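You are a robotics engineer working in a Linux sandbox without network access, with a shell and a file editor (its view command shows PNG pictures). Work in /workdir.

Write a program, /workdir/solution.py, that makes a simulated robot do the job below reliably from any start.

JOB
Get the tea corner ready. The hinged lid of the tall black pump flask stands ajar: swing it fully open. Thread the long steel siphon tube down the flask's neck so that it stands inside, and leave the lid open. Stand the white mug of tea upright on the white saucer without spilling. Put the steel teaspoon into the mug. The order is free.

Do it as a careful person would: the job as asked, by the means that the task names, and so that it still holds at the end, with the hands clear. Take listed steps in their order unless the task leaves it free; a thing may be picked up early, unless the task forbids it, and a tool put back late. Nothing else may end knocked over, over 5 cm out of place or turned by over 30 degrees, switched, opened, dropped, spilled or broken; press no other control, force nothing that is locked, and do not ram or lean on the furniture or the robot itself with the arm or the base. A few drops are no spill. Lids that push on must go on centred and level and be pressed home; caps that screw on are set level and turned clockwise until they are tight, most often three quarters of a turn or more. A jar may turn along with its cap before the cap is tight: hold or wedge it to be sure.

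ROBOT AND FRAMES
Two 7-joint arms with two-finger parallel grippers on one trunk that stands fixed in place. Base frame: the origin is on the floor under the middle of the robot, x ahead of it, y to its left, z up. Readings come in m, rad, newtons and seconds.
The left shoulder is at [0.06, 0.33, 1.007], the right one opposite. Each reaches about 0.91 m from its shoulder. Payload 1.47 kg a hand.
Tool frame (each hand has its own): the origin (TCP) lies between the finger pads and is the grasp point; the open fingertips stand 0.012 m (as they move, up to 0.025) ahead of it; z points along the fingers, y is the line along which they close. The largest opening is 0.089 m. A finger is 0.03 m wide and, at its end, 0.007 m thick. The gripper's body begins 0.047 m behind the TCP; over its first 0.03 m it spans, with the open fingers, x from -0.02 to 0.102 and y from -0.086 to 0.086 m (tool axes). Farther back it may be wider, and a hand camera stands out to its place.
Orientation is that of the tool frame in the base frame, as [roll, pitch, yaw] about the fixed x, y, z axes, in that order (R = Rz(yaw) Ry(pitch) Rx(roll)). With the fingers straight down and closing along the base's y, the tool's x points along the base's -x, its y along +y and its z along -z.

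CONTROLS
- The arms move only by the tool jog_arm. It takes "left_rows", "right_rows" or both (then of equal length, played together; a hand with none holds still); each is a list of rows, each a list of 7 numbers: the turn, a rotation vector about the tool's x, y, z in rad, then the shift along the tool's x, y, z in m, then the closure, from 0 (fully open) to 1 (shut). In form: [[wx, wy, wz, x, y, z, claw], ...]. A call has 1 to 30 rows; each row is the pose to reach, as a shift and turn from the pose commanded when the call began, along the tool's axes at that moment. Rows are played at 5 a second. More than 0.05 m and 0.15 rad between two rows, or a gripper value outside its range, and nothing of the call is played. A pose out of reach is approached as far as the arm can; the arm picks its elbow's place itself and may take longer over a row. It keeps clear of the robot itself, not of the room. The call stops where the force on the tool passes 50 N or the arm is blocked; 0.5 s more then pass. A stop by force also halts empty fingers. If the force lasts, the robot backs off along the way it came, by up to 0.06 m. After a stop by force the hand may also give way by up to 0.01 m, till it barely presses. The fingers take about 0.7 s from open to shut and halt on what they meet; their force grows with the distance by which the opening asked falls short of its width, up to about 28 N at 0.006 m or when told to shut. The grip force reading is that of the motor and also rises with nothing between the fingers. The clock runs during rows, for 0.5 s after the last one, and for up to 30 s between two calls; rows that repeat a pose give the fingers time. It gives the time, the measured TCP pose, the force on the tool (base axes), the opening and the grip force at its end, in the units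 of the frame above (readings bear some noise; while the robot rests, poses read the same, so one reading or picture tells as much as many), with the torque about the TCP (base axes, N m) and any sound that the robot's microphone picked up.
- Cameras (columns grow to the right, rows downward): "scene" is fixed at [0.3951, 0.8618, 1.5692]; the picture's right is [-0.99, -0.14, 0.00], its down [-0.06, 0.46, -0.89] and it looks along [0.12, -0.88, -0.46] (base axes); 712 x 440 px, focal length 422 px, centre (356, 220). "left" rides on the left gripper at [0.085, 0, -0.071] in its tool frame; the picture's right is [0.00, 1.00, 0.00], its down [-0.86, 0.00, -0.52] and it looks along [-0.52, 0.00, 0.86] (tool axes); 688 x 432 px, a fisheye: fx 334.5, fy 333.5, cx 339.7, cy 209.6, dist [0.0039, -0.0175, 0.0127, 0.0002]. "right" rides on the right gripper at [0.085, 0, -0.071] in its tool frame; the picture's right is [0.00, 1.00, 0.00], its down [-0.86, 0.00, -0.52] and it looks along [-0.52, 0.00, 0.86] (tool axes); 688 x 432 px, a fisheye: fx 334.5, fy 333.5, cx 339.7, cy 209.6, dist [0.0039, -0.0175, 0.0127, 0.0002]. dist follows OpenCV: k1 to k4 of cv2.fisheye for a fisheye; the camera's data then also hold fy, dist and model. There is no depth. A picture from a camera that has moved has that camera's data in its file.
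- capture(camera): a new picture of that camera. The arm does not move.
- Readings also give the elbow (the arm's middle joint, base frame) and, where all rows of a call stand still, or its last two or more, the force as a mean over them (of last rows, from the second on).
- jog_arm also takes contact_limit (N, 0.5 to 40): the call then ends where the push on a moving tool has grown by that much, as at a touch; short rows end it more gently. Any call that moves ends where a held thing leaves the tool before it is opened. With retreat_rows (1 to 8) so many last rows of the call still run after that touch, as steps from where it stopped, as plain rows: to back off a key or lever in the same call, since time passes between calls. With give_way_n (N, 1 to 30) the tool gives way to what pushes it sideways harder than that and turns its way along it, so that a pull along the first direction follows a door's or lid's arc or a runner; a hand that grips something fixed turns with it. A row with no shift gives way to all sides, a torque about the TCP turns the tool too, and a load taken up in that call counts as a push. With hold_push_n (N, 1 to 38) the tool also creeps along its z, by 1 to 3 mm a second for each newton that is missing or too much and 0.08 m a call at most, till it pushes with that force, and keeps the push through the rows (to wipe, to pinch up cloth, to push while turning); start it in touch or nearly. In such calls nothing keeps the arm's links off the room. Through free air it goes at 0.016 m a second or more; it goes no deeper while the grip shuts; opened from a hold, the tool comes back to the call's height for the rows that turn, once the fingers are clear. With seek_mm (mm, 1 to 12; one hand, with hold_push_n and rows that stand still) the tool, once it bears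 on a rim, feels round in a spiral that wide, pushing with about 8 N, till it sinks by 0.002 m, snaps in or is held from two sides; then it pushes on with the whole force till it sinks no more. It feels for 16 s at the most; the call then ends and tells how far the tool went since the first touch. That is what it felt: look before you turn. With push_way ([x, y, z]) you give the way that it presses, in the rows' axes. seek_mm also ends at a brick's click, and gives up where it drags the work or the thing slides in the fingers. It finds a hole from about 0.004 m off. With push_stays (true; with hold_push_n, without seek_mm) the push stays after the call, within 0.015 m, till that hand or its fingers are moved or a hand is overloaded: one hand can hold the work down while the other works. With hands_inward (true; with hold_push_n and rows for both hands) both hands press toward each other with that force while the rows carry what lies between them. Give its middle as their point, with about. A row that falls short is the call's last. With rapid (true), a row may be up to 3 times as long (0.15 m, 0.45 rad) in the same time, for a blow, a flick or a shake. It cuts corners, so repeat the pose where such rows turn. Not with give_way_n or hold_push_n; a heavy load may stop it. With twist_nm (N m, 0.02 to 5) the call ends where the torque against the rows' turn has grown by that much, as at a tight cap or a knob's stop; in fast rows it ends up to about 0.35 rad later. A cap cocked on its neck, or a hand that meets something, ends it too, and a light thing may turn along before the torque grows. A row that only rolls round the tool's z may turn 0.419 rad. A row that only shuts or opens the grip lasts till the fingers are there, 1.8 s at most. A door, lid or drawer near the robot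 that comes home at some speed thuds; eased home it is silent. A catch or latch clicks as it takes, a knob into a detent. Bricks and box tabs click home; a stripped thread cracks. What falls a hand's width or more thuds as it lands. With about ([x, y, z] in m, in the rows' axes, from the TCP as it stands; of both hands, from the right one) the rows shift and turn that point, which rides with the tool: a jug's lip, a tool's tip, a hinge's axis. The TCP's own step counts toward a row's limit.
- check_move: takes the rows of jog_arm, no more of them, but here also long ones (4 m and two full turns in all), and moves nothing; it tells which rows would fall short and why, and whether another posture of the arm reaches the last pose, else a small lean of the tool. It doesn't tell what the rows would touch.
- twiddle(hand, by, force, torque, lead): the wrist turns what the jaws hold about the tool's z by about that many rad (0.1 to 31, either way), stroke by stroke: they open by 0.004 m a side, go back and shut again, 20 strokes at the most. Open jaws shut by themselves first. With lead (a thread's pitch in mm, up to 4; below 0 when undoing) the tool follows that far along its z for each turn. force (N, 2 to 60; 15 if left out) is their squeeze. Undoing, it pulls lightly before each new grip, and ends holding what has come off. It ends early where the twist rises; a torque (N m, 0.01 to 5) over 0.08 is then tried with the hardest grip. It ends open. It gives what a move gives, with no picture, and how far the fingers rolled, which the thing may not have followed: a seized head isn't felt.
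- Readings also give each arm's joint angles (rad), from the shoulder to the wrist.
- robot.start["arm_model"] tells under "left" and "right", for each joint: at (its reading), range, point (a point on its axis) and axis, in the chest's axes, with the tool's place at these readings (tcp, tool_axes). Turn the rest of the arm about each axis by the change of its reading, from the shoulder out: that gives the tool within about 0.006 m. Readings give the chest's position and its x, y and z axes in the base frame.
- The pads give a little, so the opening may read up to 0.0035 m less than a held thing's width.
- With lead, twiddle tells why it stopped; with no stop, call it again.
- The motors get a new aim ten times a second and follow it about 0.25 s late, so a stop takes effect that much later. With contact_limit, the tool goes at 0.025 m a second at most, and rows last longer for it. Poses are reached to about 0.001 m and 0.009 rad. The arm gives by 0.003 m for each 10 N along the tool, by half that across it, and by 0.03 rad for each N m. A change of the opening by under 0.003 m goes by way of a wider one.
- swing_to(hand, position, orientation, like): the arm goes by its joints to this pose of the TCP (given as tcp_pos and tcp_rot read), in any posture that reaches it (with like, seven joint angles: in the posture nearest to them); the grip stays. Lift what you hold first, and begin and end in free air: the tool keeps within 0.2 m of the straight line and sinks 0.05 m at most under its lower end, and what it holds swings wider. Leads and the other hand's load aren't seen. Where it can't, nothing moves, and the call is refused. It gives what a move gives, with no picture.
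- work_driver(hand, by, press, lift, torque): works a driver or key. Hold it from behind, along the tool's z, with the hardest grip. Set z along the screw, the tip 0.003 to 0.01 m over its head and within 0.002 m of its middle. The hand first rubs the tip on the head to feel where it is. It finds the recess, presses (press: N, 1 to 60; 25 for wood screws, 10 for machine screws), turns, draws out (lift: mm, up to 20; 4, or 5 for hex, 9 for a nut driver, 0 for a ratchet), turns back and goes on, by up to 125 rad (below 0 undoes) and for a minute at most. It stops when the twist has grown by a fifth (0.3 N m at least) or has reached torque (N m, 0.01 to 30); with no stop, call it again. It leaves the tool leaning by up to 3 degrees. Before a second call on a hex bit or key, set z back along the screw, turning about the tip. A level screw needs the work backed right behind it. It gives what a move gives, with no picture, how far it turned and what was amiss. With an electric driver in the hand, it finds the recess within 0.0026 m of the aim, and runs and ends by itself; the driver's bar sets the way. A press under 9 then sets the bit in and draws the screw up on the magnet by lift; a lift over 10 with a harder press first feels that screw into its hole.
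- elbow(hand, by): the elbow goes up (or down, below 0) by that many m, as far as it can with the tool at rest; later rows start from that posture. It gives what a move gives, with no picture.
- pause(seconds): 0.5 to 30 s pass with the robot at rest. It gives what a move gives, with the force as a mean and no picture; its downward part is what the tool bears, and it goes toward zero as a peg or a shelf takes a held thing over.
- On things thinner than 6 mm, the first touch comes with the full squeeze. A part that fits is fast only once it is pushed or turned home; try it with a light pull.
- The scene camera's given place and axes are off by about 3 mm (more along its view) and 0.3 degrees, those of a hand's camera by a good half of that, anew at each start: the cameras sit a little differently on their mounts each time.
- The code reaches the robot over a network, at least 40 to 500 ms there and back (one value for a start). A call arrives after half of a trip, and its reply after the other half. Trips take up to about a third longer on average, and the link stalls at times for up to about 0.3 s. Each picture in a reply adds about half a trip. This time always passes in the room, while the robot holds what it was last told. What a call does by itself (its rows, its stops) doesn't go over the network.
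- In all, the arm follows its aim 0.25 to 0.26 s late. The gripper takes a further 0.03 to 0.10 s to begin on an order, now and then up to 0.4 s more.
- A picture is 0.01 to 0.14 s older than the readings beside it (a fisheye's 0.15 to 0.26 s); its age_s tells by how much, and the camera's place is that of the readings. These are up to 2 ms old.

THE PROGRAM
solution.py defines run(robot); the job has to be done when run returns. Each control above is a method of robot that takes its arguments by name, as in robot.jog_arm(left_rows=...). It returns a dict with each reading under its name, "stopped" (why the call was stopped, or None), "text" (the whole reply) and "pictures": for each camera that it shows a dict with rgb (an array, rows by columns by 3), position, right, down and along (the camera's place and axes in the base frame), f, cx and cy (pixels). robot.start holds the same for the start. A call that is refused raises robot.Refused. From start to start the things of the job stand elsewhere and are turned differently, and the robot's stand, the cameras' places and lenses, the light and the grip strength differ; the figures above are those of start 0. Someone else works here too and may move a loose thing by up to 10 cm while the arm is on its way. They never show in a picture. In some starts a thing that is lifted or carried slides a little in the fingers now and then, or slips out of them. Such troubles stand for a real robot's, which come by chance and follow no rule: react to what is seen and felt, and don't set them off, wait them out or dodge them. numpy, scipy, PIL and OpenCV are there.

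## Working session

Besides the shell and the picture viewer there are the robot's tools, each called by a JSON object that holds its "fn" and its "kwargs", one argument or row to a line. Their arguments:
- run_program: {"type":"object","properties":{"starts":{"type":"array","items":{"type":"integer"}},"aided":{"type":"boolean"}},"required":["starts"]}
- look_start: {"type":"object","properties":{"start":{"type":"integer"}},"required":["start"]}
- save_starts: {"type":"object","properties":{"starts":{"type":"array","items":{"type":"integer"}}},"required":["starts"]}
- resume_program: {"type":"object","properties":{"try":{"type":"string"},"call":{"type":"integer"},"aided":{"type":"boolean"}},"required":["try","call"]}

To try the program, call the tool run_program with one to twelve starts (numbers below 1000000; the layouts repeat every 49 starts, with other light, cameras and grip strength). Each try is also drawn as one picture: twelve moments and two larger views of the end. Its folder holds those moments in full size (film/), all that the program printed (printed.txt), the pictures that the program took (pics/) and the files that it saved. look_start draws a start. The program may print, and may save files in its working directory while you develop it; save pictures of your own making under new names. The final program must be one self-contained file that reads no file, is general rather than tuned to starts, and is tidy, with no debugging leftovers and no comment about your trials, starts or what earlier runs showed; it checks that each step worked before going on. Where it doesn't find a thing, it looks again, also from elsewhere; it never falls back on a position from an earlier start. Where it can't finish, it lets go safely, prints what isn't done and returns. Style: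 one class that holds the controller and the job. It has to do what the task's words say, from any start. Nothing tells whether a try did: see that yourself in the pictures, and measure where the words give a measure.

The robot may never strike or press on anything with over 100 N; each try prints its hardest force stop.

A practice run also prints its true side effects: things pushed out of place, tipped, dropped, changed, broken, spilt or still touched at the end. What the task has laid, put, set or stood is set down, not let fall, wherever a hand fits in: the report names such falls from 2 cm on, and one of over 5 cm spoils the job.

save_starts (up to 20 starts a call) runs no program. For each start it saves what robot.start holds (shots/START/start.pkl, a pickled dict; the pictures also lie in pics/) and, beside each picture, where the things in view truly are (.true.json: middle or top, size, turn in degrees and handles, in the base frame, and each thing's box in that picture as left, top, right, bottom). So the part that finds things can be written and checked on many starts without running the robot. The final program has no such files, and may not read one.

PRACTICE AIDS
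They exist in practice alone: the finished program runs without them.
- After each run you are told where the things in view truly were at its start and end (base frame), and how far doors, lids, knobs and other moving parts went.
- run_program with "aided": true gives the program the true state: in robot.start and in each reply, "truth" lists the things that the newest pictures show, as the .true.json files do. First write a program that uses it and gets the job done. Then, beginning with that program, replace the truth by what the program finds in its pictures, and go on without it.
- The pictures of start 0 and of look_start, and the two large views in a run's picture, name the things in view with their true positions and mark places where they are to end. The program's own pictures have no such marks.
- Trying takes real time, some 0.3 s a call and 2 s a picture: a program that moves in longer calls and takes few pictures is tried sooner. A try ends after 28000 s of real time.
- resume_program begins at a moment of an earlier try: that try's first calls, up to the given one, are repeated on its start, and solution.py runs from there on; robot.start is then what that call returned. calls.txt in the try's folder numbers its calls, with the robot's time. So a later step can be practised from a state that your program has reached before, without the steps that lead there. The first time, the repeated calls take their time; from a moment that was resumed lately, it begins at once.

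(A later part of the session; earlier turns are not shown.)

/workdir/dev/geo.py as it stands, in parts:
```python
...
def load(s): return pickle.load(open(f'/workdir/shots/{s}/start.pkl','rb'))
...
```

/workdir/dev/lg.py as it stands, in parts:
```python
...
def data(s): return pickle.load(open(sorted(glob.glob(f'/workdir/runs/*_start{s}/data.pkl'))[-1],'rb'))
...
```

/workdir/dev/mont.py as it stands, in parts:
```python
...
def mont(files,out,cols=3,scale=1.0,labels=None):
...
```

```bash
cd /workdir && cat dev/parts/3_job.py
```

```text
    # ---------------------------------------------------------------- where the things are

    def hinge(self, angle):
        return self.flask @ self.pose(HINGE, self.spin(-Y, angle))

    def lid_solids(self, frame=np.eye(4)):
        return [self.post(*sizes, frame) for sizes in LID_POSTS] + [self.box(*sizes, frame) for sizes in LID_BOXES]

    def note_flask(self, x, y, front, lid):
        self.flask, self.lid = self.pose((x, y, 0), self.spin(Z, front)), lid
        self.solids["flask"] = ([self.post(*sizes, self.flask) for sizes in FLASK_POSTS]
                                + [self.box(*sizes, self.flask) for sizes in FLASK_BOXES]
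                                + [self.post(0, 0, 0.068, 1.14, 1.176, self.flask, bore=0.059)])
        self.solids["lid"] = self.lid_solids(self.hinge(lid))

    def note_siphon(self, frame):
        self.siphon = frame
        self.solids["siphon"] = [self.post(0, 0, 0.024, -0.025, 0.027, frame),
                                 self.post(0, 0, 0.005, -SIPHON_LENGTH, 0, frame)]

    def note_mug(self, x, y, handle, foot):
        self.mug = self.pose((x, y, foot), self.spin(Z, handle))
        self.solids["mug"] = [self.post(0, 0, MUG_RADIUS, 0, MUG_HEIGHT, self.mug),
                              self.box(0.03, 0.079, -0.009, 0.009, 0.015, 0.085, self.mug)]

    def note_saucer(self, x, y):
        self.saucer = np.array([x, y, COUNTER + SAUCER_FLOOR])
        self.solids["saucer"] = [self.post(x, y, SAUCER_RADIUS, COUNTER, COUNTER + SAUCER_HEIGHT)]

    def note_spoon(self, x, y, bowl):
        self.spoon = self.pose((x, y, COUNTER), self.spin(Z, bowl))
        self.solids["spoon"] = [self.box(-0.07, 0.07, -0.014, 0.014, 0, 0.014, self.spoon)]

    # ---------------------------------------------------------------- taking and letting go

    def follow_shift(self, planned, seen, way, name):
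        """The way moved along with a thing that is seen close to where the way was planned for."""
        distance, angle = self.apart(planned, seen)
        if distance > 0.015 or angle > 0.2:
            raise Trouble(f"the {name} is no longer where it was")
        return seen @ np.linalg.inv(planned) @ way

    def take(self, hand, way, widths, name):
        """Goes along the way and shuts the fingers; backs out again unless they hold something of these widths."""
        opening = self.opening(hand)
        self.move(hand, way[:-1], step=0.015)
        self.jog(hand, way[-1:], step=0.004, contact_limit=4)
        if self.apart(self.tool(hand), way[-1])[0] < 0.007:
            self.set_fingers(hand, 0.0)
            if widths[0] < self.opening(hand) < widths[1]:
                return
            self.set_fingers(hand, opening)
        self.move(hand, way[-2::-1], step=0.015)
        raise Trouble(f"the fingers missed the {name}")

    def hold(self, hand, name, frame, balls):
        """Notes that a thing now rides in the hand; gives the tool's pose in the thing's frame."""
        grip = np.linalg.inv(frame) @ self.aim[hand]
        self.load[hand] = np.c_[self.carry(np.linalg.inv(grip), balls[:, :3]), balls[:, 3]]
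        self.solids.pop(name, None)
        return grip

    def let_go(self, hand, opening, way):
        self.set_fingers(hand, opening)
        self.load[hand] = np.zeros((0, 4))
        self.move(hand, way, step=0.012)

    def backing(self, poses, *distances):
        """Ways that lie these distances behind the tool poses."""
        return np.stack([poses @ self.pose(-distance * Z) for distance in distances], -3)

    def bare_balls(self, opening):
        return np.concatenate([HAND_BALLS, self.finger_balls(opening)])

    # ---------------------------------------------------------------- the lid

    def lid_pushes(self, angles, count=5000):
        """Ways in which the shut fingers slip under the lid's beak and carry it over, and their merits."""
        rand = self.rng.uniform
        hinges, fingers, lid = self.hinge(angles), self.finger_balls(0.0), self.lid_solids()
        pad = fingers[:, 3] < 0.01
        axes = self.facing(rand(-np.pi, np.pi, count), rand(-0.5, 0.7, count), rand(-np.pi, np.pi, count))
        axes = self.spin(-self.flask[:3, 1], rand(0, 1, (count, 1)) * (angles - angles.mean())) @ axes[:, None]
        axes = np.swapaxes(hinges[:, :3, :3], 1, 2) @ axes
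        axes = axes[axes[..., 2, 2].min(1) > -0.45]
        slant = np.maximum(-axes[..., 2, 2], 0)
        own = self.pose((0.172, 0, -0.04) - (0.014 + 0.02 * slant[..., None]) * axes[..., 2], axes)
        for _ in range(5):
            own[..., 2, 3] += np.minimum(self.hand_gap(own, fingers[pad], lid[-2:]), 0.04)
        clear = self.hand_gap(own, np.concatenate([HAND_BALLS, fingers[~pad]]), lid).min(1) > 0.005
        own, slant = own[clear], slant[clear].max(1)
        before, after = self.backing(self.shifted(own[:, 0], -0.02 * Z), 0.045, 0.0), self.shifted(own[:, -1:], -0.035 * Z)
        turning = np.linalg.norm(own[:, 0, :3, :3] - own[:, -1, :3, :3], axis=(1, 2))
        return np.concatenate([hinges[0] @ before, hinges @ own, hinges[-1] @ after], 1), 0.2 * turning - 3 * slant ** 2

    def lid_pinches(self, angles):
        """Ways in which the fingers take the lid's beak by its sides, from behind, and turn with it."""
        out, pitch, roll = self.mesh((0.150, 0.160, 0.170), np.radians(np.arange(40, 95, 3)), (0, np.pi))
        axes = self.facing(0.0, pitch, roll)
        own = self.pose(out[:, None] * X + 0.012 * Z - 0.011 * axes[..., 2], axes)
        own = own[self.hand_gap(own, HAND_BALLS, self.lid_solids()) > 0.005]
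        hinges = self.hinge(angles)
        ways = [hinges[0] @ self.backing(own, 0.06, 0.03), hinges @ own[:, None], hinges[-1] @ self.backing(own, 0.055)]
        return np.concatenate(ways, 1), np.zeros(len(own))

    def reach_lid(self):
        """Brings a hand to the lid, to swing it all the way or else half of it; gives the hand, its way and its opening."""
        for goal in (LID_OPEN + 0.015, (self.lid + LID_OPEN) / 2):
            for strokes, opening in ((self.lid_pushes, 0.0), (self.lid_pinches, 0.075)):
                ways, merit = strokes(np.linspace(self.lid, goal, 7))
                room = self.hand_gap(ways, self.bare_balls(opening), self.scenery(["lid"])).min(1)
                good = np.flatnonzero((room > 0.01) & (self.spare_reach(ways).min(1) > 0))[:400]
                self.solids["lid"] = self.lid_solids(self.hinge(self.lid)) + self.lid_solids(self.hinge(goal))
                merit = (merit + np.minimum(room, 0.035) / 0.035)[good]
                try:
                    hand, k = self.approach(ways[good], dict.fromkeys(HANDS, merit), opening, "to the lid")
                    return hand, ways[good[k]], opening, goal
                except NoWay:
                    continue
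        raise NoWay("no safe way found to the lid")

    def swing_lid(self):
        planned = self.flask
        hand, way, opening, goal = self.reach_lid()
        self.check_flask(hand)
        way = self.follow_shift(planned, self.flask, way, "flask")
        if opening:
            self.take(hand, way[:3], (0.02, 0.062), "lid")
        else:
            self.move(hand, way[:2], step=0.015)
        swung = self.jog(hand, way[2:-1], step=0.005, turn=0.05, contact_limit=20 if opening else 8)
        self.solids["lid"] = self.lid_solids(self.hinge(goal)) + ([] if swung else self.solids["lid"])
        self.lid = goal
        self.let_go(hand, opening, [self.aim[hand] @ np.linalg.inv(way[-2]) @ way[-1]])

    def open_lid(self):
        self.find_flask()
        if self.lid < LID_OPEN - LID_SLACK:
            self.swing_lid()
            self.find_flask()
        if self.lid < LID_OPEN - LID_SLACK:
            raise Trouble(f"the lid stands at {np.degrees(self.lid):.0f} degrees")

    # ---------------------------------------------------------------- the siphon

    def siphon_grips(self):
        """Tool poses in the siphon's frame: across its flange, at several slants, the camera on either side."""
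        axes = self.facing(0.0, *self.mesh(np.radians([12, 20, 28, 36, 44]), (0, np.pi)))
        return self.pose(0.003 * Z - 0.013 * axes[..., 2], axes)

    def siphon_picks(self, frame, grips):
        """Clear ways down to these grips on the lying siphon: the ways, their grips and their merits."""
        grip, twist = self.mesh(np.arange(len(grips)), (-0.15, 0.0, 0.15))
        ways = self.backing(frame @ self.pose(axes=self.spin(Z, twist)) @ grips[grip], 0.08, 0.03, 0.0)
        balls = self.bare_balls(SIPHON_OPENING)
        room = self.hand_gap(ways, balls, self.scenery(["counter", "siphon", "spoon"])).min(1)
        free = (room > 0.008) & (self.hand_gap(ways[:, -1], balls, self.solids["counter"]) > 0.001)
        return ways[free], grip[free], (np.minimum(room, 0.03) / 0.03 - 2 * np.abs(twist))[free]

    def threaded(self, rise, lean, heading, lift=0.0):
        """Poses of the siphon this far short of its seat, its tube through the neck's middle; a lean of 1 just fits."""
        size = np.linalg.norm(lean, axis=-1) + 1e-9
        most = np.interp(rise, [0.008, 0.016, 0.045, 0.08, 0.11], [0.0, 0.25, 0.30, 0.40, 0.55]) + 5 * lift
        axes = self.spin(self.bearing(np.arctan2(lean[..., 0], -lean[..., 1])), most * np.minimum(size, 1))
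        place = self.carry(self.flask, (0, 0, NECK - 0.008)) + axes[..., 2] * np.expand_dims(SIPHON_SEAT + 0.008 + rise, -1)
        return self.pose(place + np.expand_dims(lift, -1) * Z, axes @ self.spin(Z, heading))

    def threading_room(self, frames, tools, hands):
        """The least spare room that hand and tube have at the flask, beyond what each part of the scene needs."""
        balls = self.bare_balls(SIPHON_WIDTH + 0.004)
        return np.minimum.reduce([
            self.hand_gap(tools, balls, self.scenery(["flask", "lid", "siphon"])) - 0.010,
            self.hand_gap(tools, balls, self.solids["lid"]) - 0.002,
            self.hand_gap(tools, balls, self.solids["flask"]) + 0.001,
            self.hand_gap(frames, SIPHON_BALLS[3:], self.solids["lid"] + self.solids["flask"][1:]) + 0.002,
            0.3 * self.spare_reach(tools, hands)])

    def threadings(self, grips, rise, hands):
        """Tool ways that thread the siphon to this far short of its seat and back away: ways, grips and merits.

        A way is bred from a row of numbers: its grip, its heading, its last lean, its first lean and its turn.
        """
        rises = np.array([0.1865, 0.1865, 0.145] + [r for r in RISES[::-1] if r >= rise] + [rise])
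        lift, part = np.r_[0.058, 0.02, np.zeros(len(rises) - 2)], np.interp(rises, [rise + 0.03, 0.18], [0, 1])

        def end_room(rows):
            frames = self.threaded(rise, rows[:, 2:4], rows[:, 1])
            tools = frames @ grips[rows[:, 0].astype(int)]
            return np.minimum(self.threading_room(frames, tools, hands), self.threading_room(frames, tools @ away, hands))

        def build(rows):
            lean = rows[:, None, 2:4] + part[:, None] * (rows[:, None, 4:6] - rows[:, None, 2:4])
            frames = self.threaded(rises, lean, rows[:, 1:2] + part * np.clip(rows[:, 6:], -0.6, 0.6), lift)
            ways = frames @ grips[rows[:, :1].astype(int)]
            ways[:, -1] = ways[:, -1] @ away
            room = self.threading_room(frames, ways, hands)
            merit = (np.minimum(room[:, :-4].min(1), 0.015) / 0.015 + np.minimum(room[:, -4:].min(1), 0.006) / 0.012
                     - np.arccos(np.minimum(frames[:, [1, -1], 2, 2], 1)) @ (0.7, 1.0))
            return ways, merit + 500 * np.minimum(room.min(1), 0), room.min(1) > 0

        away, rand = self.pose(-0.045 * Z), self.rng.uniform
        rows = np.c_[self.rng.integers(len(grips), size=2000), rand(-np.pi, np.pi, 2000), rand(-0.8, 0.8, (2000, 5))]
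        rows = rows[np.argsort(-np.minimum(end_room(rows), 0), kind="stable")[:150]]
        rows, room = self.climb(lambda rows: np.minimum(end_room(rows), 0.001), rows, (0, .15, .5, .5, 0, 0, 0), 6, 4)
        rows = rows[room > -0.0005]
        if len(rows):
            rows = self.climb(lambda rows: build(rows)[1], rows, (0, .04, .15, .15, .7, .7, .3), 7, 2 + 100 // len(rows))[0]
        ways, merit, free = build(rows)
        return ways[free], rows[free, 0].astype(int), merit[free]

    def pick_siphon(self):
        """Takes the siphon by its head, so that it can be lowered far; gives the hand and the tool's pose in its frame."""
        planned, grips, balls = self.siphon, self.siphon_grips(), self.bare_balls(SIPHON_OPENING)
        ways, grip, merit = self.siphon_picks(planned, grips)
        reach = {hand: self.prospects(hand, ways, balls) for hand in HANDS}
        worth = {hand: np.full(len(grips), -np.inf) for hand in HANDS}
        for rise, cost in zip(RISES, RISE_COSTS):
            threadings, used, value = self.threadings(grips, rise, HANDS)
            for hand in HANDS:
                value_here = value + self.prospects(hand, threadings, self.bare_balls(SIPHON_WIDTH)) - cost
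                np.maximum.at(worth[hand], used, value_here)
            best = max(np.max(worth[hand][grip] + merit + reach[hand], initial=-np.inf) for hand in HANDS)
            if best > 5.2 - cost:
                break
        if best < max(values.max() for values in worth.values()) + 0.5 and not self.siphon_shifted:
            self.shift_siphon()
            return self.pick_siphon()
        hand, k = self.approach(ways, {hand: worth[hand][grip] + merit for hand in HANDS}, SIPHON_OPENING, "to the siphon")
        self.check_siphon(hand)
        way = self.follow_shift(planned, self.siphon, ways[k], "siphon")
        self.take(hand, way, (0.038, 0.052), "siphon")
        grip = self.hold(hand, "siphon", self.siphon, SIPHON_BALLS)
        self.move(hand, [self.shifted(way[-1], 0.02 * Z), self.shifted(way[0], 0.01 * Z)], step=0.012)
        return hand, grip

    def shift_siphon(self):
        """Takes the siphon by its tube and lays it where a hand can get at its head."""
        self.siphon_shifted, rand, count = True, self.rng.uniform, 400
        middle = self.carry(self.siphon, -0.05 * Z)
        tube = self.unit(self.siphon[:3, 2] * (1, 1, 0))
        heading = np.arctan2(tube[1], tube[0])
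        turns = rand(-1, 1, count) * rand(0, np.pi, count)
        places = np.c_[self.corner[:2] + rand((0.05, 0.15), (0.25, 0.6), (count, 2)), np.full(count, middle[2])]
        moves = self.pose(places, self.spin(Z, turns)) @ self.pose(-middle)
        frames = moves @ self.siphon
        inside = self.carry(frames, SIPHON_BALLS[:, :3])[..., 0].min(1) > self.corner[0] + 0.05
        free = self.hand_gap(frames, SIPHON_BALLS, self.scenery(["counter", "siphon"])) > 0.02
        value = np.array([np.sum(self.siphon_picks(frame, self.siphon_grips())[2]) if ok else -np.inf
                          for frame, ok in zip(frames, inside & free)])
        to_wall = -frames[:, 1, 2]
        value = value / 15 + to_wall - 3 * np.linalg.norm(places - middle, axis=1) - 0.2 * np.abs(turns)
        best = np.argsort(-value)[:12]
        grasps = np.array([self.pose(middle - 0.015 * axes[:, 2], axes) for pitch in (1.15, np.pi / 2, 2.0)
                           for axes in self.facing(heading, pitch, np.array([0, np.pi]))])
        grasps, moved = np.tile(grasps, (len(best), 1, 1)), np.repeat(moves[best], len(grasps), 0)
        ways = np.stack([self.shifted(pose, up * Z) for pose, up in
                         [(grasps, 0.09), (grasps, 0.03), (grasps, 0), (grasps, 0.025)]]
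                        + [self.shifted(moved @ grasps, up * Z) for up in (0.025, -0.001, 0.08)], 1)
        room = self.hand_gap(ways, self.bare_balls(0.03), self.scenery(["counter", "siphon", "spoon"])).min(1)
        merit = np.repeat(value[best], len(ways) // len(best)) + np.minimum(room, 0.03) / 0.03
        good, planned = np.isfinite(merit) & (room > 0.006), self.siphon
        hand, k = self.approach(ways[good], dict.fromkeys(HANDS, merit[good]), 0.03, "to shift the siphon")
        self.check_siphon(hand)
        way = ways[good][k]
        way[:4] = self.follow_shift(planned, self.siphon, way[:4], "siphon")
        self.take(hand, way[:3], (0.003, 0.012), "siphon's tube")
        self.move(hand, way[3:5], step=0.012, turn=0.06)
        self.jog(hand, way[5:6], step=0.004, contact_limit=3)
        self.let_go(hand, 0.03, way[6:])
        self.note_siphon(moved[good][k] @ planned)
        self.find_siphon()

    def reach_neck(self, hand, grip):
        """Brings the siphon's tip over the neck; gives the tool's way down and how far short of the seat it ends."""
        balls = self.bare_balls(SIPHON_WIDTH)
        for rise in RISES:
            ways, _, merit = self.threadings(grip[None], rise, [hand])
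            found = self.plan(hand, ways, merit, balls)
            if found:
                self.travel(hand, found[1])
                return ways[found[0]], rise
        raise NoWay("no safe way found into the flask's neck")

    def thread_siphon(self):
        self.find_siphon()
        hand, grip = self.pick_siphon()
        planned = self.flask
        way, rise = self.reach_neck(hand, grip)
        self.rise = rise
        self.check_flask(hand)
        way = self.follow_shift(planned, self.flask, way, "flask")
        arrived = self.jog(hand, way[:-1], step=0.005, turn=0.04, contact_limit=3)
        self.arrived = arrived, self.apart(self.aim[hand], way[-2])[0]
        self.let_go(hand, SIPHON_WIDTH + 0.008, [self.aim[hand] @ np.linalg.inv(way[-2]) @ way[-1]])

    # ---------------------------------------------------------------- the mug

    def mug_carries(self, mug, grips, height):
        """Tool ways that carry the upright mug straight to above the saucer, for several turns of it."""
        turns = np.array([0, 0.4, -0.4, 0.8, -0.8, 1.3, -1.3, 2.0, -2.0])
        heading = np.arctan2(mug[1, 0], mug[0, 0])
        start, part = np.r_[mug[:2, 3], COUNTER + height], np.linspace(0, 1, 6)
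        places = start + part[:, None] * (np.r_[self.saucer[:2], start[2]] - start)
        frames = self.pose(places, self.spin(Z, heading + turns[:, None] * part))
        frames = np.concatenate([frames, self.pose(self.saucer, frames[:, -1:, :3, :3])], 1)
        free = self.hand_gap(frames, MUG_BALLS, self.scenery(["counter", "mug", "saucer"])).min(1) > 0.003
        ways = frames[free, None] @ grips[:, None]
        ways = np.concatenate([ways, self.backing(ways[:, :, -1], 0.07)], 2)
        return ways, np.broadcast_to(-0.3 * np.abs(turns[free, None]), ways.shape[:2])

    def pick_mug(self):
        """Takes the mug from above, across its body; gives the hand and the tool's pose in the mug's frame."""
        heading, pitch, roll = self.mesh(np.arange(24) * np.pi / 12, np.radians([88, 72, 56]), (0, np.pi))
        axes = self.facing(heading, pitch, roll)
        grips = self.pose((MUG_HEIGHT - 0.036 + 0.05 * np.cos(pitch) ** 2)[:, None] * Z, axes)
        reaches, balls = self.backing(self.mug @ grips, 0.09, 0.045, 0.0), self.bare_balls(WIDEST)
        free = (self.hand_gap(reaches, balls, self.solids["mug"]).min(1) > 0.003) & (np.abs(np.sin(heading)) < 0.8)
        carries, merit = self.mug_carries(self.mug, grips[free], MUG_CARRY)
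        merit = (merit + pitch[free] - 0.7 * np.abs(np.sin(heading[free]))).ravel()
        ways = np.concatenate([np.broadcast_to(reaches[free], carries.shape[:2] + (3, 4, 4)), carries], 2)
        ways = ways.reshape(-1, *ways.shape[2:])
        room = self.hand_gap(ways, balls, self.scenery(["mug"])).min(1)
        merit, planned = merit + np.minimum(room, 0.03) / 0.03, self.mug
        good = np.array([k for k in np.argsort(-merit) if room[k] > 0.008][:300], int)
        hand, k = self.approach(ways[good], dict.fromkeys(HANDS, merit[good]), WIDEST, "to the mug")
        self.check_mug(hand)
        self.take(hand, self.follow_shift(planned, self.mug, ways[good[k], :3], "mug"), (0.066, 0.083), "mug")
        return hand, self.hold(hand, "mug", self.mug, MUG_BALLS)

    def carry_mug(self, hand, grip):
        """Carries the mug low and level to above the saucer; gives the poses that set it down and back away."""
        for height in (MUG_CARRY, 0.06, 0.11):
            ways, merit = self.mug_carries(self.aim[hand] @ np.linalg.inv(grip), grip[None], height)
            ways, merit, balls = ways[:, 0], merit[:, 0], self.bare_balls(WIDEST)
            along, good = self.follow(hand, np.tile(self.joints(hand), (len(ways), 1)), ways)
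            good &= self.hand_gap(ways, balls, self.scenery()).min(1) > 0.005
            worth, safe = self.rate(hand, along, balls)
            if (good & safe).any():
                way = ways[np.argmax(np.where(good & safe, worth + merit, -np.inf))]
                self.move(hand, way[:-2], step=0.008, turn=0.05)
                return way[-2:]
        raise NoWay("no safe way found to the saucer")

    def place_mug(self):
        self.find_saucer()
        self.find_mug()
        hand, grip = self.pick_mug()
        down, away = self.carry_mug(hand, grip)
        self.check_saucer(hand)
        self.jog(hand, [self.shifted(down, -0.005 * Z)], step=0.003, contact_limit=3)
        mug = self.aim[hand] @ np.linalg.inv(grip)
        self.let_go(hand, WIDEST, [self.aim[hand] @ np.linalg.inv(down) @ away])
        self.note_mug(*mug[:2, 3], np.arctan2(mug[1, 0], mug[0, 0]), self.saucer[2])

    # ---------------------------------------------------------------- the spoon

    def spoon_grips(self):
        """Tool poses in the spoon's frame, across its handle with the fingertips on the counter, and their merits."""
        along, slant, roll = self.mesh((-0.046, -0.034), (-0.4, -0.2, 0, 0.2, 0.4, 0.6), (0, np.pi))
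        axes = self.facing(0.0, np.pi / 2 - slant, roll)
        tips = np.c_[along + 0.008 * np.sign(slant), 0 * slant, 0.015 * np.abs(np.sin(slant))]
        return self.pose(tips - self.fingertip(0.01) * axes[..., 2], axes), -3 * np.abs(slant)

    def spoon_dips(self, grips):
        """Tool ways that stand the spoon in the mug, leaning toward its rim, and back away: ways, grips and merits."""
        rand, count = self.rng.uniform, 1000
        grip, heading, twist = self.rng.integers(len(grips), size=count), rand(-np.pi, np.pi, count), rand(-1, 1, count)
        short = self.rng.choice((0.0, 0.006, 0.012), count)
        out, up, lean = np.array([(0.004, MUG_HEIGHT + 0.045, 0.3), (0.002, MUG_HEIGHT, 0.3), (0.006, 0.045, 0.36),
                                  (0.012, 0.009, 0.42)]).T
        tips = self.mug[:3, 3] + self.bearing(heading)[:, None] * out[:, None] + Z * (up + short[:, None])[..., None]
        axes = self.spin(Z, heading)[:, None] @ self.spin(Y, np.pi / 2 - lean) @ self.spin(X, twist)[:, None]
        ways = self.pose(tips, axes) @ self.pose((-SPOON_LENGTH / 2, 0, -0.008)) @ grips[grip, None]
        ways = np.concatenate([ways, self.shifted(self.backing(ways[:, -1], 0.05), 0.015 * Z)], 1)
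        free = self.hand_gap(ways, self.bare_balls(0.025), self.scenery(["spoon"])).min(1) > 0.002
        free = np.flatnonzero(free & (self.spare_reach(ways).min(1) > 0))[:250]
        return ways[free], grip[free], (-0.4 * np.abs(twist) - 80 * short)[free]

    def pick_spoon(self):
        """Takes the spoon by its handle and lifts it; gives the hand and the tool's pose in the spoon's frame."""
        planned, balls, (grips, grip_merit) = self.spoon, self.bare_balls(SPOON_OPENING), self.spoon_grips()
        grip, skew = self.mesh(np.arange(len(grips)), (0.0, 0.25, -0.25, 0.5, -0.5))
        pivots = grips[grip] @ self.pose(self.fingertip(0.01) * Z)
        pivots[:, :3, :3] = np.eye(3)
        frames = planned @ pivots @ self.pose(axes=self.spin(Z, skew)) @ np.linalg.inv(pivots)
        ways = np.stack([self.shifted(self.backing(frames @ grips[grip], back)[:, 0], up * Z)
                         for back, up in ((0.055, 0.02), (0, 0.02), (0, -0.003))], 1)
        others = self.scenery(["counter", "spoon"])
        room = self.hand_gap(ways, balls, others).min(1)
        free = (room > 0.003) & ((self.hand_gap(frames, SPOON_BALLS, others) > 0) | (skew == 0))
        merit = np.where(free, np.minimum(room, 0.015) / 0.015 + grip_merit[grip] - 2 * np.abs(skew), -np.inf)
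        dips, used, value = self.spoon_dips(grips)
        worth = {hand: np.full(len(grips), -np.inf) for hand in HANDS}
        for hand in HANDS:
            np.maximum.at(worth[hand], used, value + self.prospects(hand, dips, balls))
        hand, k = self.approach(ways, {hand: worth[hand][grip] + merit for hand in HANDS}, SPOON_OPENING, "to the spoon")
        self.check_spoon(hand)
        way = self.follow_shift(planned, self.spoon, ways[k], "spoon")
        self.take(hand, way, (0.0012, 0.02), "spoon")
        self.hold(hand, "spoon", self.aim[hand] @ np.linalg.inv(grips[grip[k]]), SPOON_BALLS)
        self.move(hand, way[1::-1], step=0.012)
        return hand, grips[grip[k]]

    def place_spoon(self):
        self.find_mug()
        self.find_spoon()
        hand, grip = self.pick_spoon()
        ways, _, merit = self.spoon_dips(grip[None])
        way = ways[self.approach(ways, {hand: merit}, None, "to the mug")[1]]
        self.check_mug(hand)
        self.jog(hand, way[:-1], step=0.005, contact_limit=2.5)
        self.let_go(hand, 0.025, [self.aim[hand] @ np.linalg.inv(way[-2]) @ way[-1]])
```

```bash
cd /workdir && cat dev/collect.py dev/aid.py dev/lg.py dev/fake.py dev/geo.py dev/mont.py dev/build.py dev/summ.py
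```

```text
"aided run of the whole job with real looks; stores tagged pictures with the truth"
from aid import *
import traceback
class Collect(TeaCorner):
    def setup(s): s.th={}; s.data=[]; s.stage='start'; s.notes=[]; s.merge(s.robot.start.get('truth'))
    def merge(s,ts):
        for t in ts or []: s.th[t['name']]=t
    def capture(s,cam):
        r=s.robot.capture(camera=cam); s.merge(r['truth']); p=dict(r['pictures'][cam]); v=s.read_picture(p)
        p['png']=cv2.imencode('.png',p.pop('rgb'))[1]
        s.data.append(dict(tag=s.tag,stage=s.stage,cam=cam,pic=p,th=s.th,seen=[t['name'] for t in r['truth']],now={k:v for k,v in s.now.items() if k not in('pictures','text','truth')},load=dict(s.load),siphon=getattr(s,'siphon',None)))
        return v
    def fresh(s,tag):
        s.tag=tag; s.th=dict(s.th); return s.capture('scene')
    def only(s,name):
        if name in s.th: know(s,{name:s.th[name]})
    def flask_points(s): return np.r_[s.carry(s.flask,[(0,0,1.05),(.13,0,1.15),(0,0,1.17),(-.1,0,1.1)]),s.carry(s.hinge(s.lid),[(.19,0,0),(.07,0,.04)])]
    def find_flask(s):
        v=s.fresh('find_flask'); s.only('far flask lid'); s.look(s.flask_points(),['flask','lid'],(0.3,0.42),(0,0.8),[v]); s.only('far flask lid')
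    def chk(s,tag,h,name): s.fresh(tag); s.capture(h); s.only(name)
    def check_flask(s,h): s.chk('check_flask',h,'far flask lid')
    def check_mug(s,h): s.chk('check_mug',h,'mug')
    def check_saucer(s,h): s.chk('check_saucer',h,'saucer')
    def check_spoon(s,h): s.chk('check_spoon',h,'teaspoon')
    def find_mug(s): s.only('mug')
    def find_saucer(s): s.only('saucer')
    def find_spoon(s): s.only('teaspoon')
    def find_siphon(s):
        t=s.th.get('flask siphon')
        if t: s.note_siphon(s.pose(np.array(t['centre'])+0.092*s.siphon[:3,2],s.siphon[:3,:3]))
    def check_siphon(s,h): s.fresh('check_siphon'); s.capture(h); s.find_siphon()
    def let_go(s,h,o,way):
        TeaCorner.let_go(s,h,o,way); s.fresh('let_go'); s.capture(h)
    def survey(s):
        s.fresh('survey')
        for y0,y1 in ((0.45,0.78),(0.12,0.5)):
            pts=s.corner+s.grid(np.linspace(0.04,0.3,3),np.linspace(y0,y1,3),COUNTER+0.02).reshape(-1,3)
            s.look(pts,['mug','saucer','spoon','siphon'],(0.3,0.38),(1.0,1.57))
    def step(s,name,f,thing):
        s.stage=name
        for k in range(2):
            try: f(); break
            except Trouble as e:
                s.notes.append(name+'! '+str(e)); s.fresh('trouble')
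                for h in HANDS:
                    if len(s.load[h]): s.set_fingers(h,0.06); s.load[h]=np.zeros((0,4))
def run(robot):
    n=which(robot); r=Spy(robot,False); r.pics=type('N',(),{'append':lambda s,x:0})(); c=Collect(r); c.setup(); c.furnish(corner_of(n)); know(c,truth(n)); t0=time.time()
    try:
        c.survey()
        c.step('lid',c.open_lid,'far flask lid')
        if c.lid<1.6: c.step('lid',c.open_lid,'far flask lid')
        c.step('siphon',c.thread_siphon,'flask siphon')
        c.notes.append('rise %s %s'%(getattr(c,'rise',None),getattr(c,'arrived',[0])[0]))
        c.fresh('done_siphon'); c.look(c.carry(c.flask,[(0,0,1.16),(.025,0,1.155),(-.025,0,1.155),(0,0,1.25)]),['siphon'],(0.18,0.3),(0.6,1.3))
        c.step('mug',c.place_mug,'mug'); c.step('spoon',c.place_spoon,'teaspoon')
        c.solids['spoon']=[c.post(*c.mug[:2,3],0.06,0.95,1.05)]
        c.fresh('done_spoon'); c.look(c.mug[:3,3]+np.array([(.06,0,.12),(-.06,0,.12),(0,.06,.12),(0,-.06,.12),(0,0,0)]),['mug','saucer','spoon'],(0.22,0.3),(0.9,1.57))
    except Exception as e: traceback.print_exc()
    print(c.notes,'%.0fs'%(time.time()-t0),c.now['time_s'])
    pickle.dump(dict(n=n,data=c.data,log=r.log,start={k:v for k,v in robot.start.items() if k!='pictures'}),open('data.pkl','wb'))
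import sys,pickle,time,numpy as np
sys.path.insert(0,'/workdir/dev')
from sol import *
np.set_printoptions(precision=3,suppress=True,linewidth=170)
from summ import truth
class Spy:
    def __init__(s,r,verbose=True): s._r=r; s.start=r.start; s.Refused=r.Refused; s.log=[]; s.pics=[]; s.verbose=verbose; s.last=r.start; s.n=0
    def __getattr__(s,name):
        f=getattr(s._r,name)
        def g(**kw):
            t=time.time(); r=f(**kw); s.n+=1
            if name=='capture':
                p=r['pictures'][kw['camera']]; p=dict(p); p['truth']=r.get('truth'); p['name']=kw['camera']; p['read']={k:v for k,v in s.last.items() if k not in('pictures','text')}; s.pics.append(p)
            elif name!='check_move':
                s.last=r; s.log.append((name,kw,{k:v for k,v in r.items() if k!='pictures'}))
                h=kw.get('hand') or ('left' if 'left_rows' in kw else 'right')
                extra=[l for l in r['text'].split('\n') if not l.startswith(('left_','right_','time_s','chest')) and 'joints allow' not in l]
                if s.verbose: print(s.n,name,h,'t',r['time_s'],r[h+'_tcp_pos'],'F',r[h+'_ft_force'],'w',r[h+'_opening'],r[h+'_grip_force'],('dq',(np.array(r[h+'_joint angles'])-kw['like']).round(2).tolist()) if 'like' in kw else '',r['stopped'] or '',extra or '','%.1fs'%(time.time()-t))
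            return r
        return g
    def save(s,name='exp.pkl'): pickle.dump({'log':s.log,'pics':s.pics,'start':s.start},open(name,'wb'))
def which(robot):
    import json
    p=robot.start['pictures']['scene']['position']; best=None
    import os
    return int(os.getcwd().split('start')[-1].split('_')[0])%49
def lidframe(th):
    l=th['far flask lid']; ax=np.array(l['axis'],float); ax/=np.linalg.norm(ax); fr=np.array([-ax[1],ax[0],0]); c=np.array(l['pivot'])+0.068*fr
    return c[0],c[1],np.arctan2(fr[1],fr[0])
def corner_of(s):
    c=truth(s)['flask siphon']['centre']; return np.array([0.40+c[0]-0.518,-0.47+c[1]+0.097])
def siphon_frame(t):
    "frame on the flange, z to the head, x down (truth yaw is not the tube's direction; assumes head toward -y)"
    z=np.array([0,-np.sin(np.radians(84)),np.cos(np.radians(84))]); x=np.array([0,-z[2],z[1]])
    return TeaCorner.pose(np.array(t['centre'])+0.092*z,np.stack([x,np.cross(z,x),z],1))
def know(c,th,lid=None):
    if 'far flask lid' in th: x,y,a=lidframe(th); c.note_flask(x,y,a,np.radians(th['far flask lid']['now']) if lid is None else lid)
    if 'flask siphon' in th and th['flask siphon']['tilt']>70: c.note_siphon(siphon_frame(th['flask siphon']))
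    if 'mug' in th:
        m=th['mug']; a=np.radians(m['yaw']); c.note_mug(m['centre'][0]-0.0195*np.cos(a),m['centre'][1]-0.0195*np.sin(a),a,m['foot_top_z'][0])
    if 'saucer' in th: c.note_saucer(*th['saucer']['centre'][:2])
    if 'teaspoon' in th and th['teaspoon']['tilt']<15: c.note_spoon(*th['teaspoon']['centre'][:2],np.radians(th['teaspoon']['yaw']))
import sys,pickle,numpy as np,glob
np.set_printoptions(precision=3,suppress=True,linewidth=200)
def data(s): return pickle.load(open(sorted(glob.glob(f'/workdir/runs/*_start{s}/data.pkl'))[-1],'rb'))
def show(s,t0,t1,name=None):
    for n,kw,r in data(s)['log']:
        if t0<=r['time_s']<=t1:
            h='left' if 'left_rows' in kw else 'right'; rows=kw.get(h+'_rows',[])
            t=[t for t in r.get('truth') or [] if t['name']==name]
            print(r['time_s'],h[0],len(rows),'CL' if 'contact_limit' in kw else '',r[h+'_tcp_pos'],'F',r[h+'_ft_force'],'w',r[h+'_opening'],r[h+'_grip_force'],(r['stopped'] or '')[11:62],[t[0].get(k) for k in ('centre','yaw','tilt','now') if k in t[0]] if t else '',[l for l in r['text'].split('\n') if 'sound' in l.lower() or 'thud' in l or 'heard' in l] or '')
if __name__=='__main__':
    if len(sys.argv)==2: print([(d['now']['time_s'],d['stage'][:3]+':'+d['tag']) for d in data(sys.argv[1])['data'] if d['cam']=='scene'])
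    else: show(sys.argv[1],float(sys.argv[2]),float(sys.argv[3]),' '.join(sys.argv[4:]))
"kinematic stand-in for the robot"
from aid import *
from geo import load
class Fake:
    class Refused(Exception): pass
    def __init__(s,n):
        s.start=load(n); s.now=dict(s.start); s.m=TeaCorner(s); s.calls=0; s.rows=0; s.trail=[]
    def jog_arm(s,**kw):
        now=dict(s.now); now['stopped']=None; s.calls+=1
        for h in HANDS:
            rows=kw.get(h+'_rows')
            if rows is None: continue
            rows=np.array(rows); s.rows+=len(rows); s.m.now=s.now
            q=s.m.joints(h); T=s.m.tool_at(h,q[None])[0]
            T0=s.m.tool(h)
            way=np.array([T0@s.m.pose(r[3:6],Rotation.from_rotvec(r[:3]).as_matrix()) for r in rows])
            al,good=s.m.follow(h,q[None],way[None]); q=al[0,-1]; T=s.m.tool_at(h,q[None])[0]
            now[h+'_joint angles']=q.tolist(); now[h+'_tcp_pos']=T[:3,3].tolist(); now[h+'_tcp_rot']=Rotation.from_matrix(T[:3,:3]).as_euler('xyz').tolist()
            now[h+'_opening']=WIDEST*(1-rows[-1,6]); s.trail.append((h,al[0]))
        now['time_s']=s.now['time_s']+0.2*len(kw.get("left_rows") or kw.get("right_rows"))+0.8
        s.now=now; return now
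import numpy as np,pickle,json,cv2
from summ import truth
def load(s): return pickle.load(open(f'/workdir/shots/{s}/start.pkl','rb'))
def offset(s):
    "room = base + offset"
    c=truth(s)['flask siphon']['centre']; return np.array([0.518-c[0],-0.097-c[1],0])
def axes(p): return np.array([p['right'],p['down'],p['along']],float)
def project(p,X):
    X=np.asarray(X,float); Q=(X-np.asarray(p['position']))@axes(p).T
    if p.get('model')=='fisheye':
        r=np.hypot(Q[...,0],Q[...,1])+1e-12; th=np.arctan2(r,Q[...,2]); k=p['dist']; t2=th*th
        d=th*(1+t2*(k[0]+t2*(k[1]+t2*(k[2]+t2*k[3]))))
        return np.stack([p['cx']+p['f']*d*Q[...,0]/r,p['cy']+p['fy']*d*Q[...,1]/r],-1)
    return np.stack([p['cx']+p['f']*Q[...,0]/Q[...,2],p['cy']+p['f']*Q[...,1]/Q[...,2]],-1)
def ray(p,uv):
    uv=np.asarray(uv,float); x=(uv[...,0]-p['cx'])/p['f']; y=(uv[...,1]-p['cy'])/p.get('fy',p['f'])
    if p.get('model')=='fisheye':
        d=np.hypot(x,y)+1e-12; th=d.copy(); k=p['dist']
        for _ in range(8):
            t2=th*th; th=d/(1+t2*(k[0]+t2*(k[1]+t2*(k[2]+t2*k[3]))))
        Q=np.stack([np.sin(th)*x/d,np.sin(th)*y/d,np.cos(th)],-1)
    else:
        Q=np.stack([x,y,np.ones_like(x)],-1); Q/=np.linalg.norm(Q,axis=-1,keepdims=True)
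    return Q@axes(p)
def tri(obs):
    A=np.zeros((3,3));b=np.zeros(3)
    for o,d in obs:
        M=np.eye(3)-np.outer(d,d);A+=M;b+=M@o
    X=np.linalg.solve(A,b)
    return X,[float(np.linalg.norm(np.cross(X-o,d))) for o,d in obs]
def onz(p,uv,z):
    d=ray(p,uv);o=np.asarray(p['position']);return o+d*((z-o[2])/d[...,2])[...,None]
def ortho(p,o,u,v,ur,vr,res):
    "picture resampled on the plane o+a*u+b*v; columns a rising, rows b falling"
    a=np.arange(ur[0],ur[1],res); b=np.arange(vr[1],vr[0],-res)
    A,B=np.meshgrid(a,b); X=np.array(o)+A[...,None]*np.array(u)+B[...,None]*np.array(v)
    uv=project(p,X).astype(np.float32)
    return cv2.remap(np.ascontiguousarray(p['rgb'][...,::-1]),uv[...,0],uv[...,1],cv2.INTER_CUBIC)
def grid(im,ur,vr,res,step=0.01,lab=2):
    im=im.copy(); o=im.copy()
    for k in range(int(np.ceil(ur[0]/step)),int(ur[1]/step)+1):
        x=int(round((k*step-ur[0])/res)); cv2.line(o,(x,0),(x,im.shape[0]),(0,255,0) if k%lab==0 else (0,128,0),1)
    for k in range(int(np.ceil(vr[0]/step)),int(vr[1]/step)+1):
        y=int(round((vr[1]-k*step)/res)); cv2.line(o,(0,y),(im.shape[1],y),(0,255,0) if k%lab==0 else (0,128,0),1)
    im=cv2.addWeighted(im,0.8,o,0.2,0)
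    for k in range(int(np.ceil(ur[0]/step)),int(ur[1]/step)+1):
        if k%lab==0: cv2.putText(im,'%d'%round(k*step*1000),(int((k*step-ur[0])/res)+1,im.shape[0]-4),0,0.38,(0,255,255),1)
    for k in range(int(np.ceil(vr[0]/step)),int(vr[1]/step)+1):
        if k%lab==0: cv2.putText(im,'%d'%round(k*step*1000),(1,int((vr[1]-k*step)/res)-1),0,0.38,(0,255,255),1)
    return im
def gam(im,g=0.55): return (255*(im/255.)**g).astype(np.uint8)
import sys,cv2,numpy as np
def mont(files,out,cols=3,scale=1.0,labels=None):
    ims=[cv2.imread(f) if isinstance(f,str) else f for f in files]
    ims=[cv2.resize(i,None,fx=scale,fy=scale,interpolation=cv2.INTER_AREA if scale<1 else cv2.INTER_CUBIC) for i in ims]
    h=max(i.shape[0] for i in ims);w=max(i.shape[1] for i in ims)
    rows=(len(ims)+cols-1)//cols
    M=np.zeros((rows*h,cols*w,3),np.uint8)
    for k,i in enumerate(ims):
        r,c=divmod(k,cols);M[r*h:r*h+i.shape[0],c*w:c*w+i.shape[1]]=i
        lab=labels[k] if labels else (files[k][-28:] if isinstance(files[k],str) else str(k))
        cv2.putText(M,str(lab),(c*w+5,r*h+16),0,0.5,(0,255,255),1)
    cv2.imwrite(out,M)
if __name__=='__main__':
    mont(sys.argv[4:],sys.argv[1],int(sys.argv[2]),float(sys.argv[3]))
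import glob,sys
def source(): return ''.join(open(f).read() for f in sorted(glob.glob('/workdir/dev/parts/*.py')))
if __name__=='__main__':
    s=source(); open('/workdir/dev/sol.py','w').write(s)
    if len(sys.argv)>1: open('/workdir/solution.py','w').write(s)
import json,pickle,numpy as np,glob
def truth(s):
    th={}
    for c in ['left','right','scene']:
        for t in json.load(open(f'/workdir/shots/{s}/pics/000_{c}.true.json'))['things']: th[t['name']]=t
    return th
if __name__=='__main__':
  for s in range(49):
    th=truth(s)
    d=pickle.load(open(f'shots/{s}/start.pkl','rb'))
    l=th.get('far flask lid'); 
    ax=np.array(l['axis']); fr=np.array([-ax[1],ax[0],0]); c=np.array(l['pivot'])+0.068*fr
    g=lambda n:(th[n]['centre'][:2],th[n]['yaw']) if n in th else None
    print(s,'L',np.round(d['left_tcp_pos'],2),'R',np.round(d['right_tcp_pos'],2),'flask',c[:2].round(3),'front',round(np.degrees(np.arctan2(fr[1],fr[0]))),l['now'],'si',g('flask siphon'),'mug',g('mug'),'sau',g('saucer')[0],'sp',g('teaspoon'))
```

```bash
cd /workdir && cat > dev/ds.py <<'EOF'
"dataset access"
import sys,pickle,glob,cv2,numpy as np
sys.path.insert(0,'/workdir/dev')
from mont import mont
from geo import gam
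FILES=sorted(glob.glob('/workdir/runs/01[34]_start*/data.pkl'))
def sets(files=None):
    for f in files or FILES: yield int(f.split('start')[1].split('/')[0]),pickle.load(open(f,'rb'))
def rgb(e): return cv2.imdecode(e['pic']['png'],1)
def pic(e): p=dict(e['pic']); p['rgb']=rgb(e); return p
def bgr(e): return np.ascontiguousarray(rgb(e)[...,::-1])
EOF
cat > /tmp/v1.py <<'EOF'
from ds import *
tag=sys.argv[1]; ims=[];lab=[]
for s,d in sets():
    es=[e for e in d['data'] if e['tag']==tag and e['cam']!='scene']
    for e in es[:int(sys.argv[2])]: ims.append(bgr(e)); lab.append(f"{s} {e['cam']} {e['stage']}")
mont(ims[:int(sys.argv[3])],'/workdir/view/m.png',int(sys.argv[4]),float(sys.argv[5]),lab)
EOF
PYTHONPATH=dev python3 /tmp/v1.py survey 2 12 3 0.75
```

```text
Traceback (most recent call last):
  File "/tmp/v1.py", line 1, in <module>
    from ds import *
  File "/workdir/dev/ds.py", line 2, in <module>
    import sys,pickle,glob,cv2,numpy as np
ModuleNotFoundError: No module named 'cv2'
```

View /workdir/view/m.png

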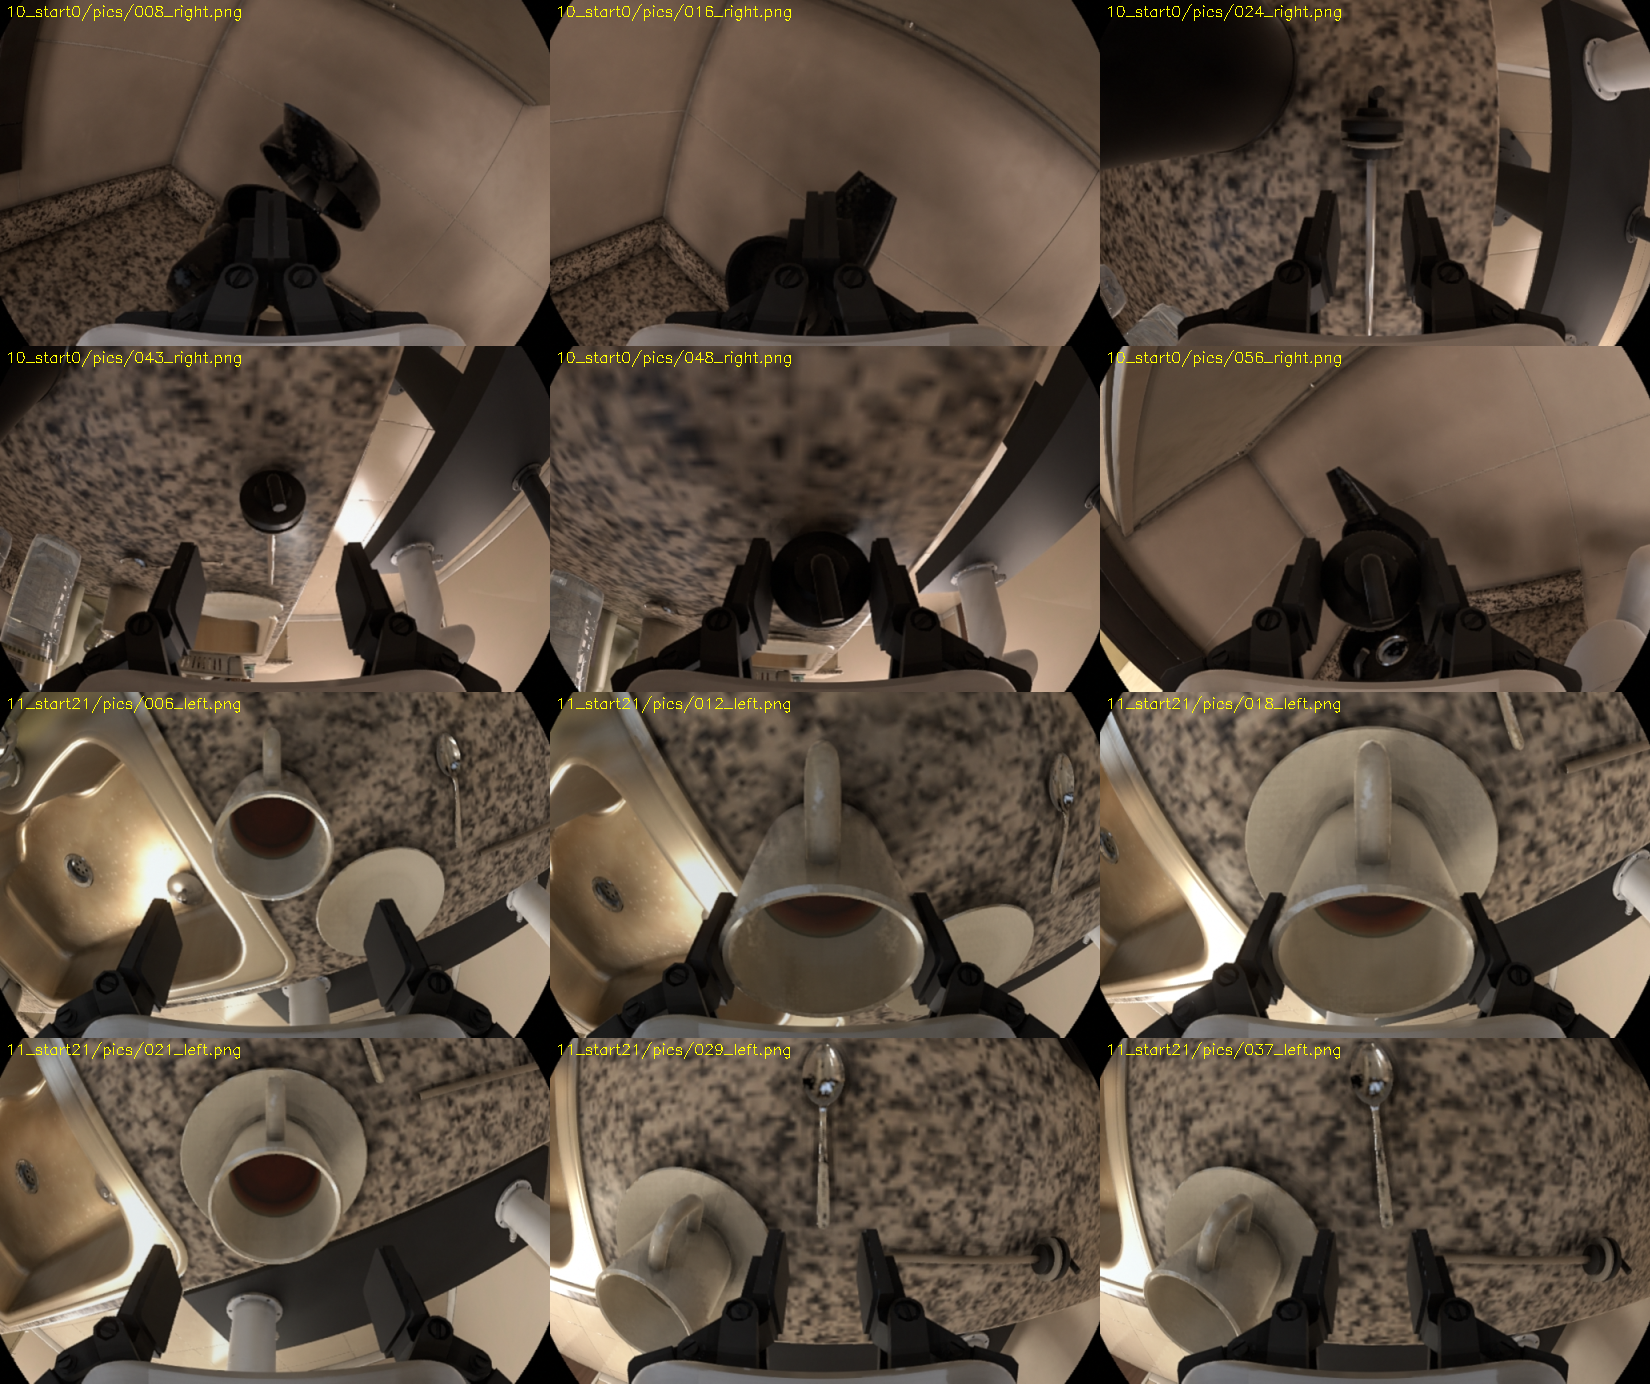

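```bash
cd /workdir && echo $PYTHONPATH; cat > /usr/local/bin/py 2>/dev/null <<'EOF' || true
EOF
cat > /workdir/dev/py <<'EOF'
#!/bin/bash
PYTHONPATH=/workdir/dev:$PYTHONPATH OMP_NUM_THREADS=1 OPENBLAS_NUM_THREADS=1 exec python3 "$@"
EOF
chmod +x dev/py; rm -f /usr/local/bin/py 2>/dev/null; dev/py /tmp/v1.py survey 2 12 3 0.75
```

```text
(no output)
```

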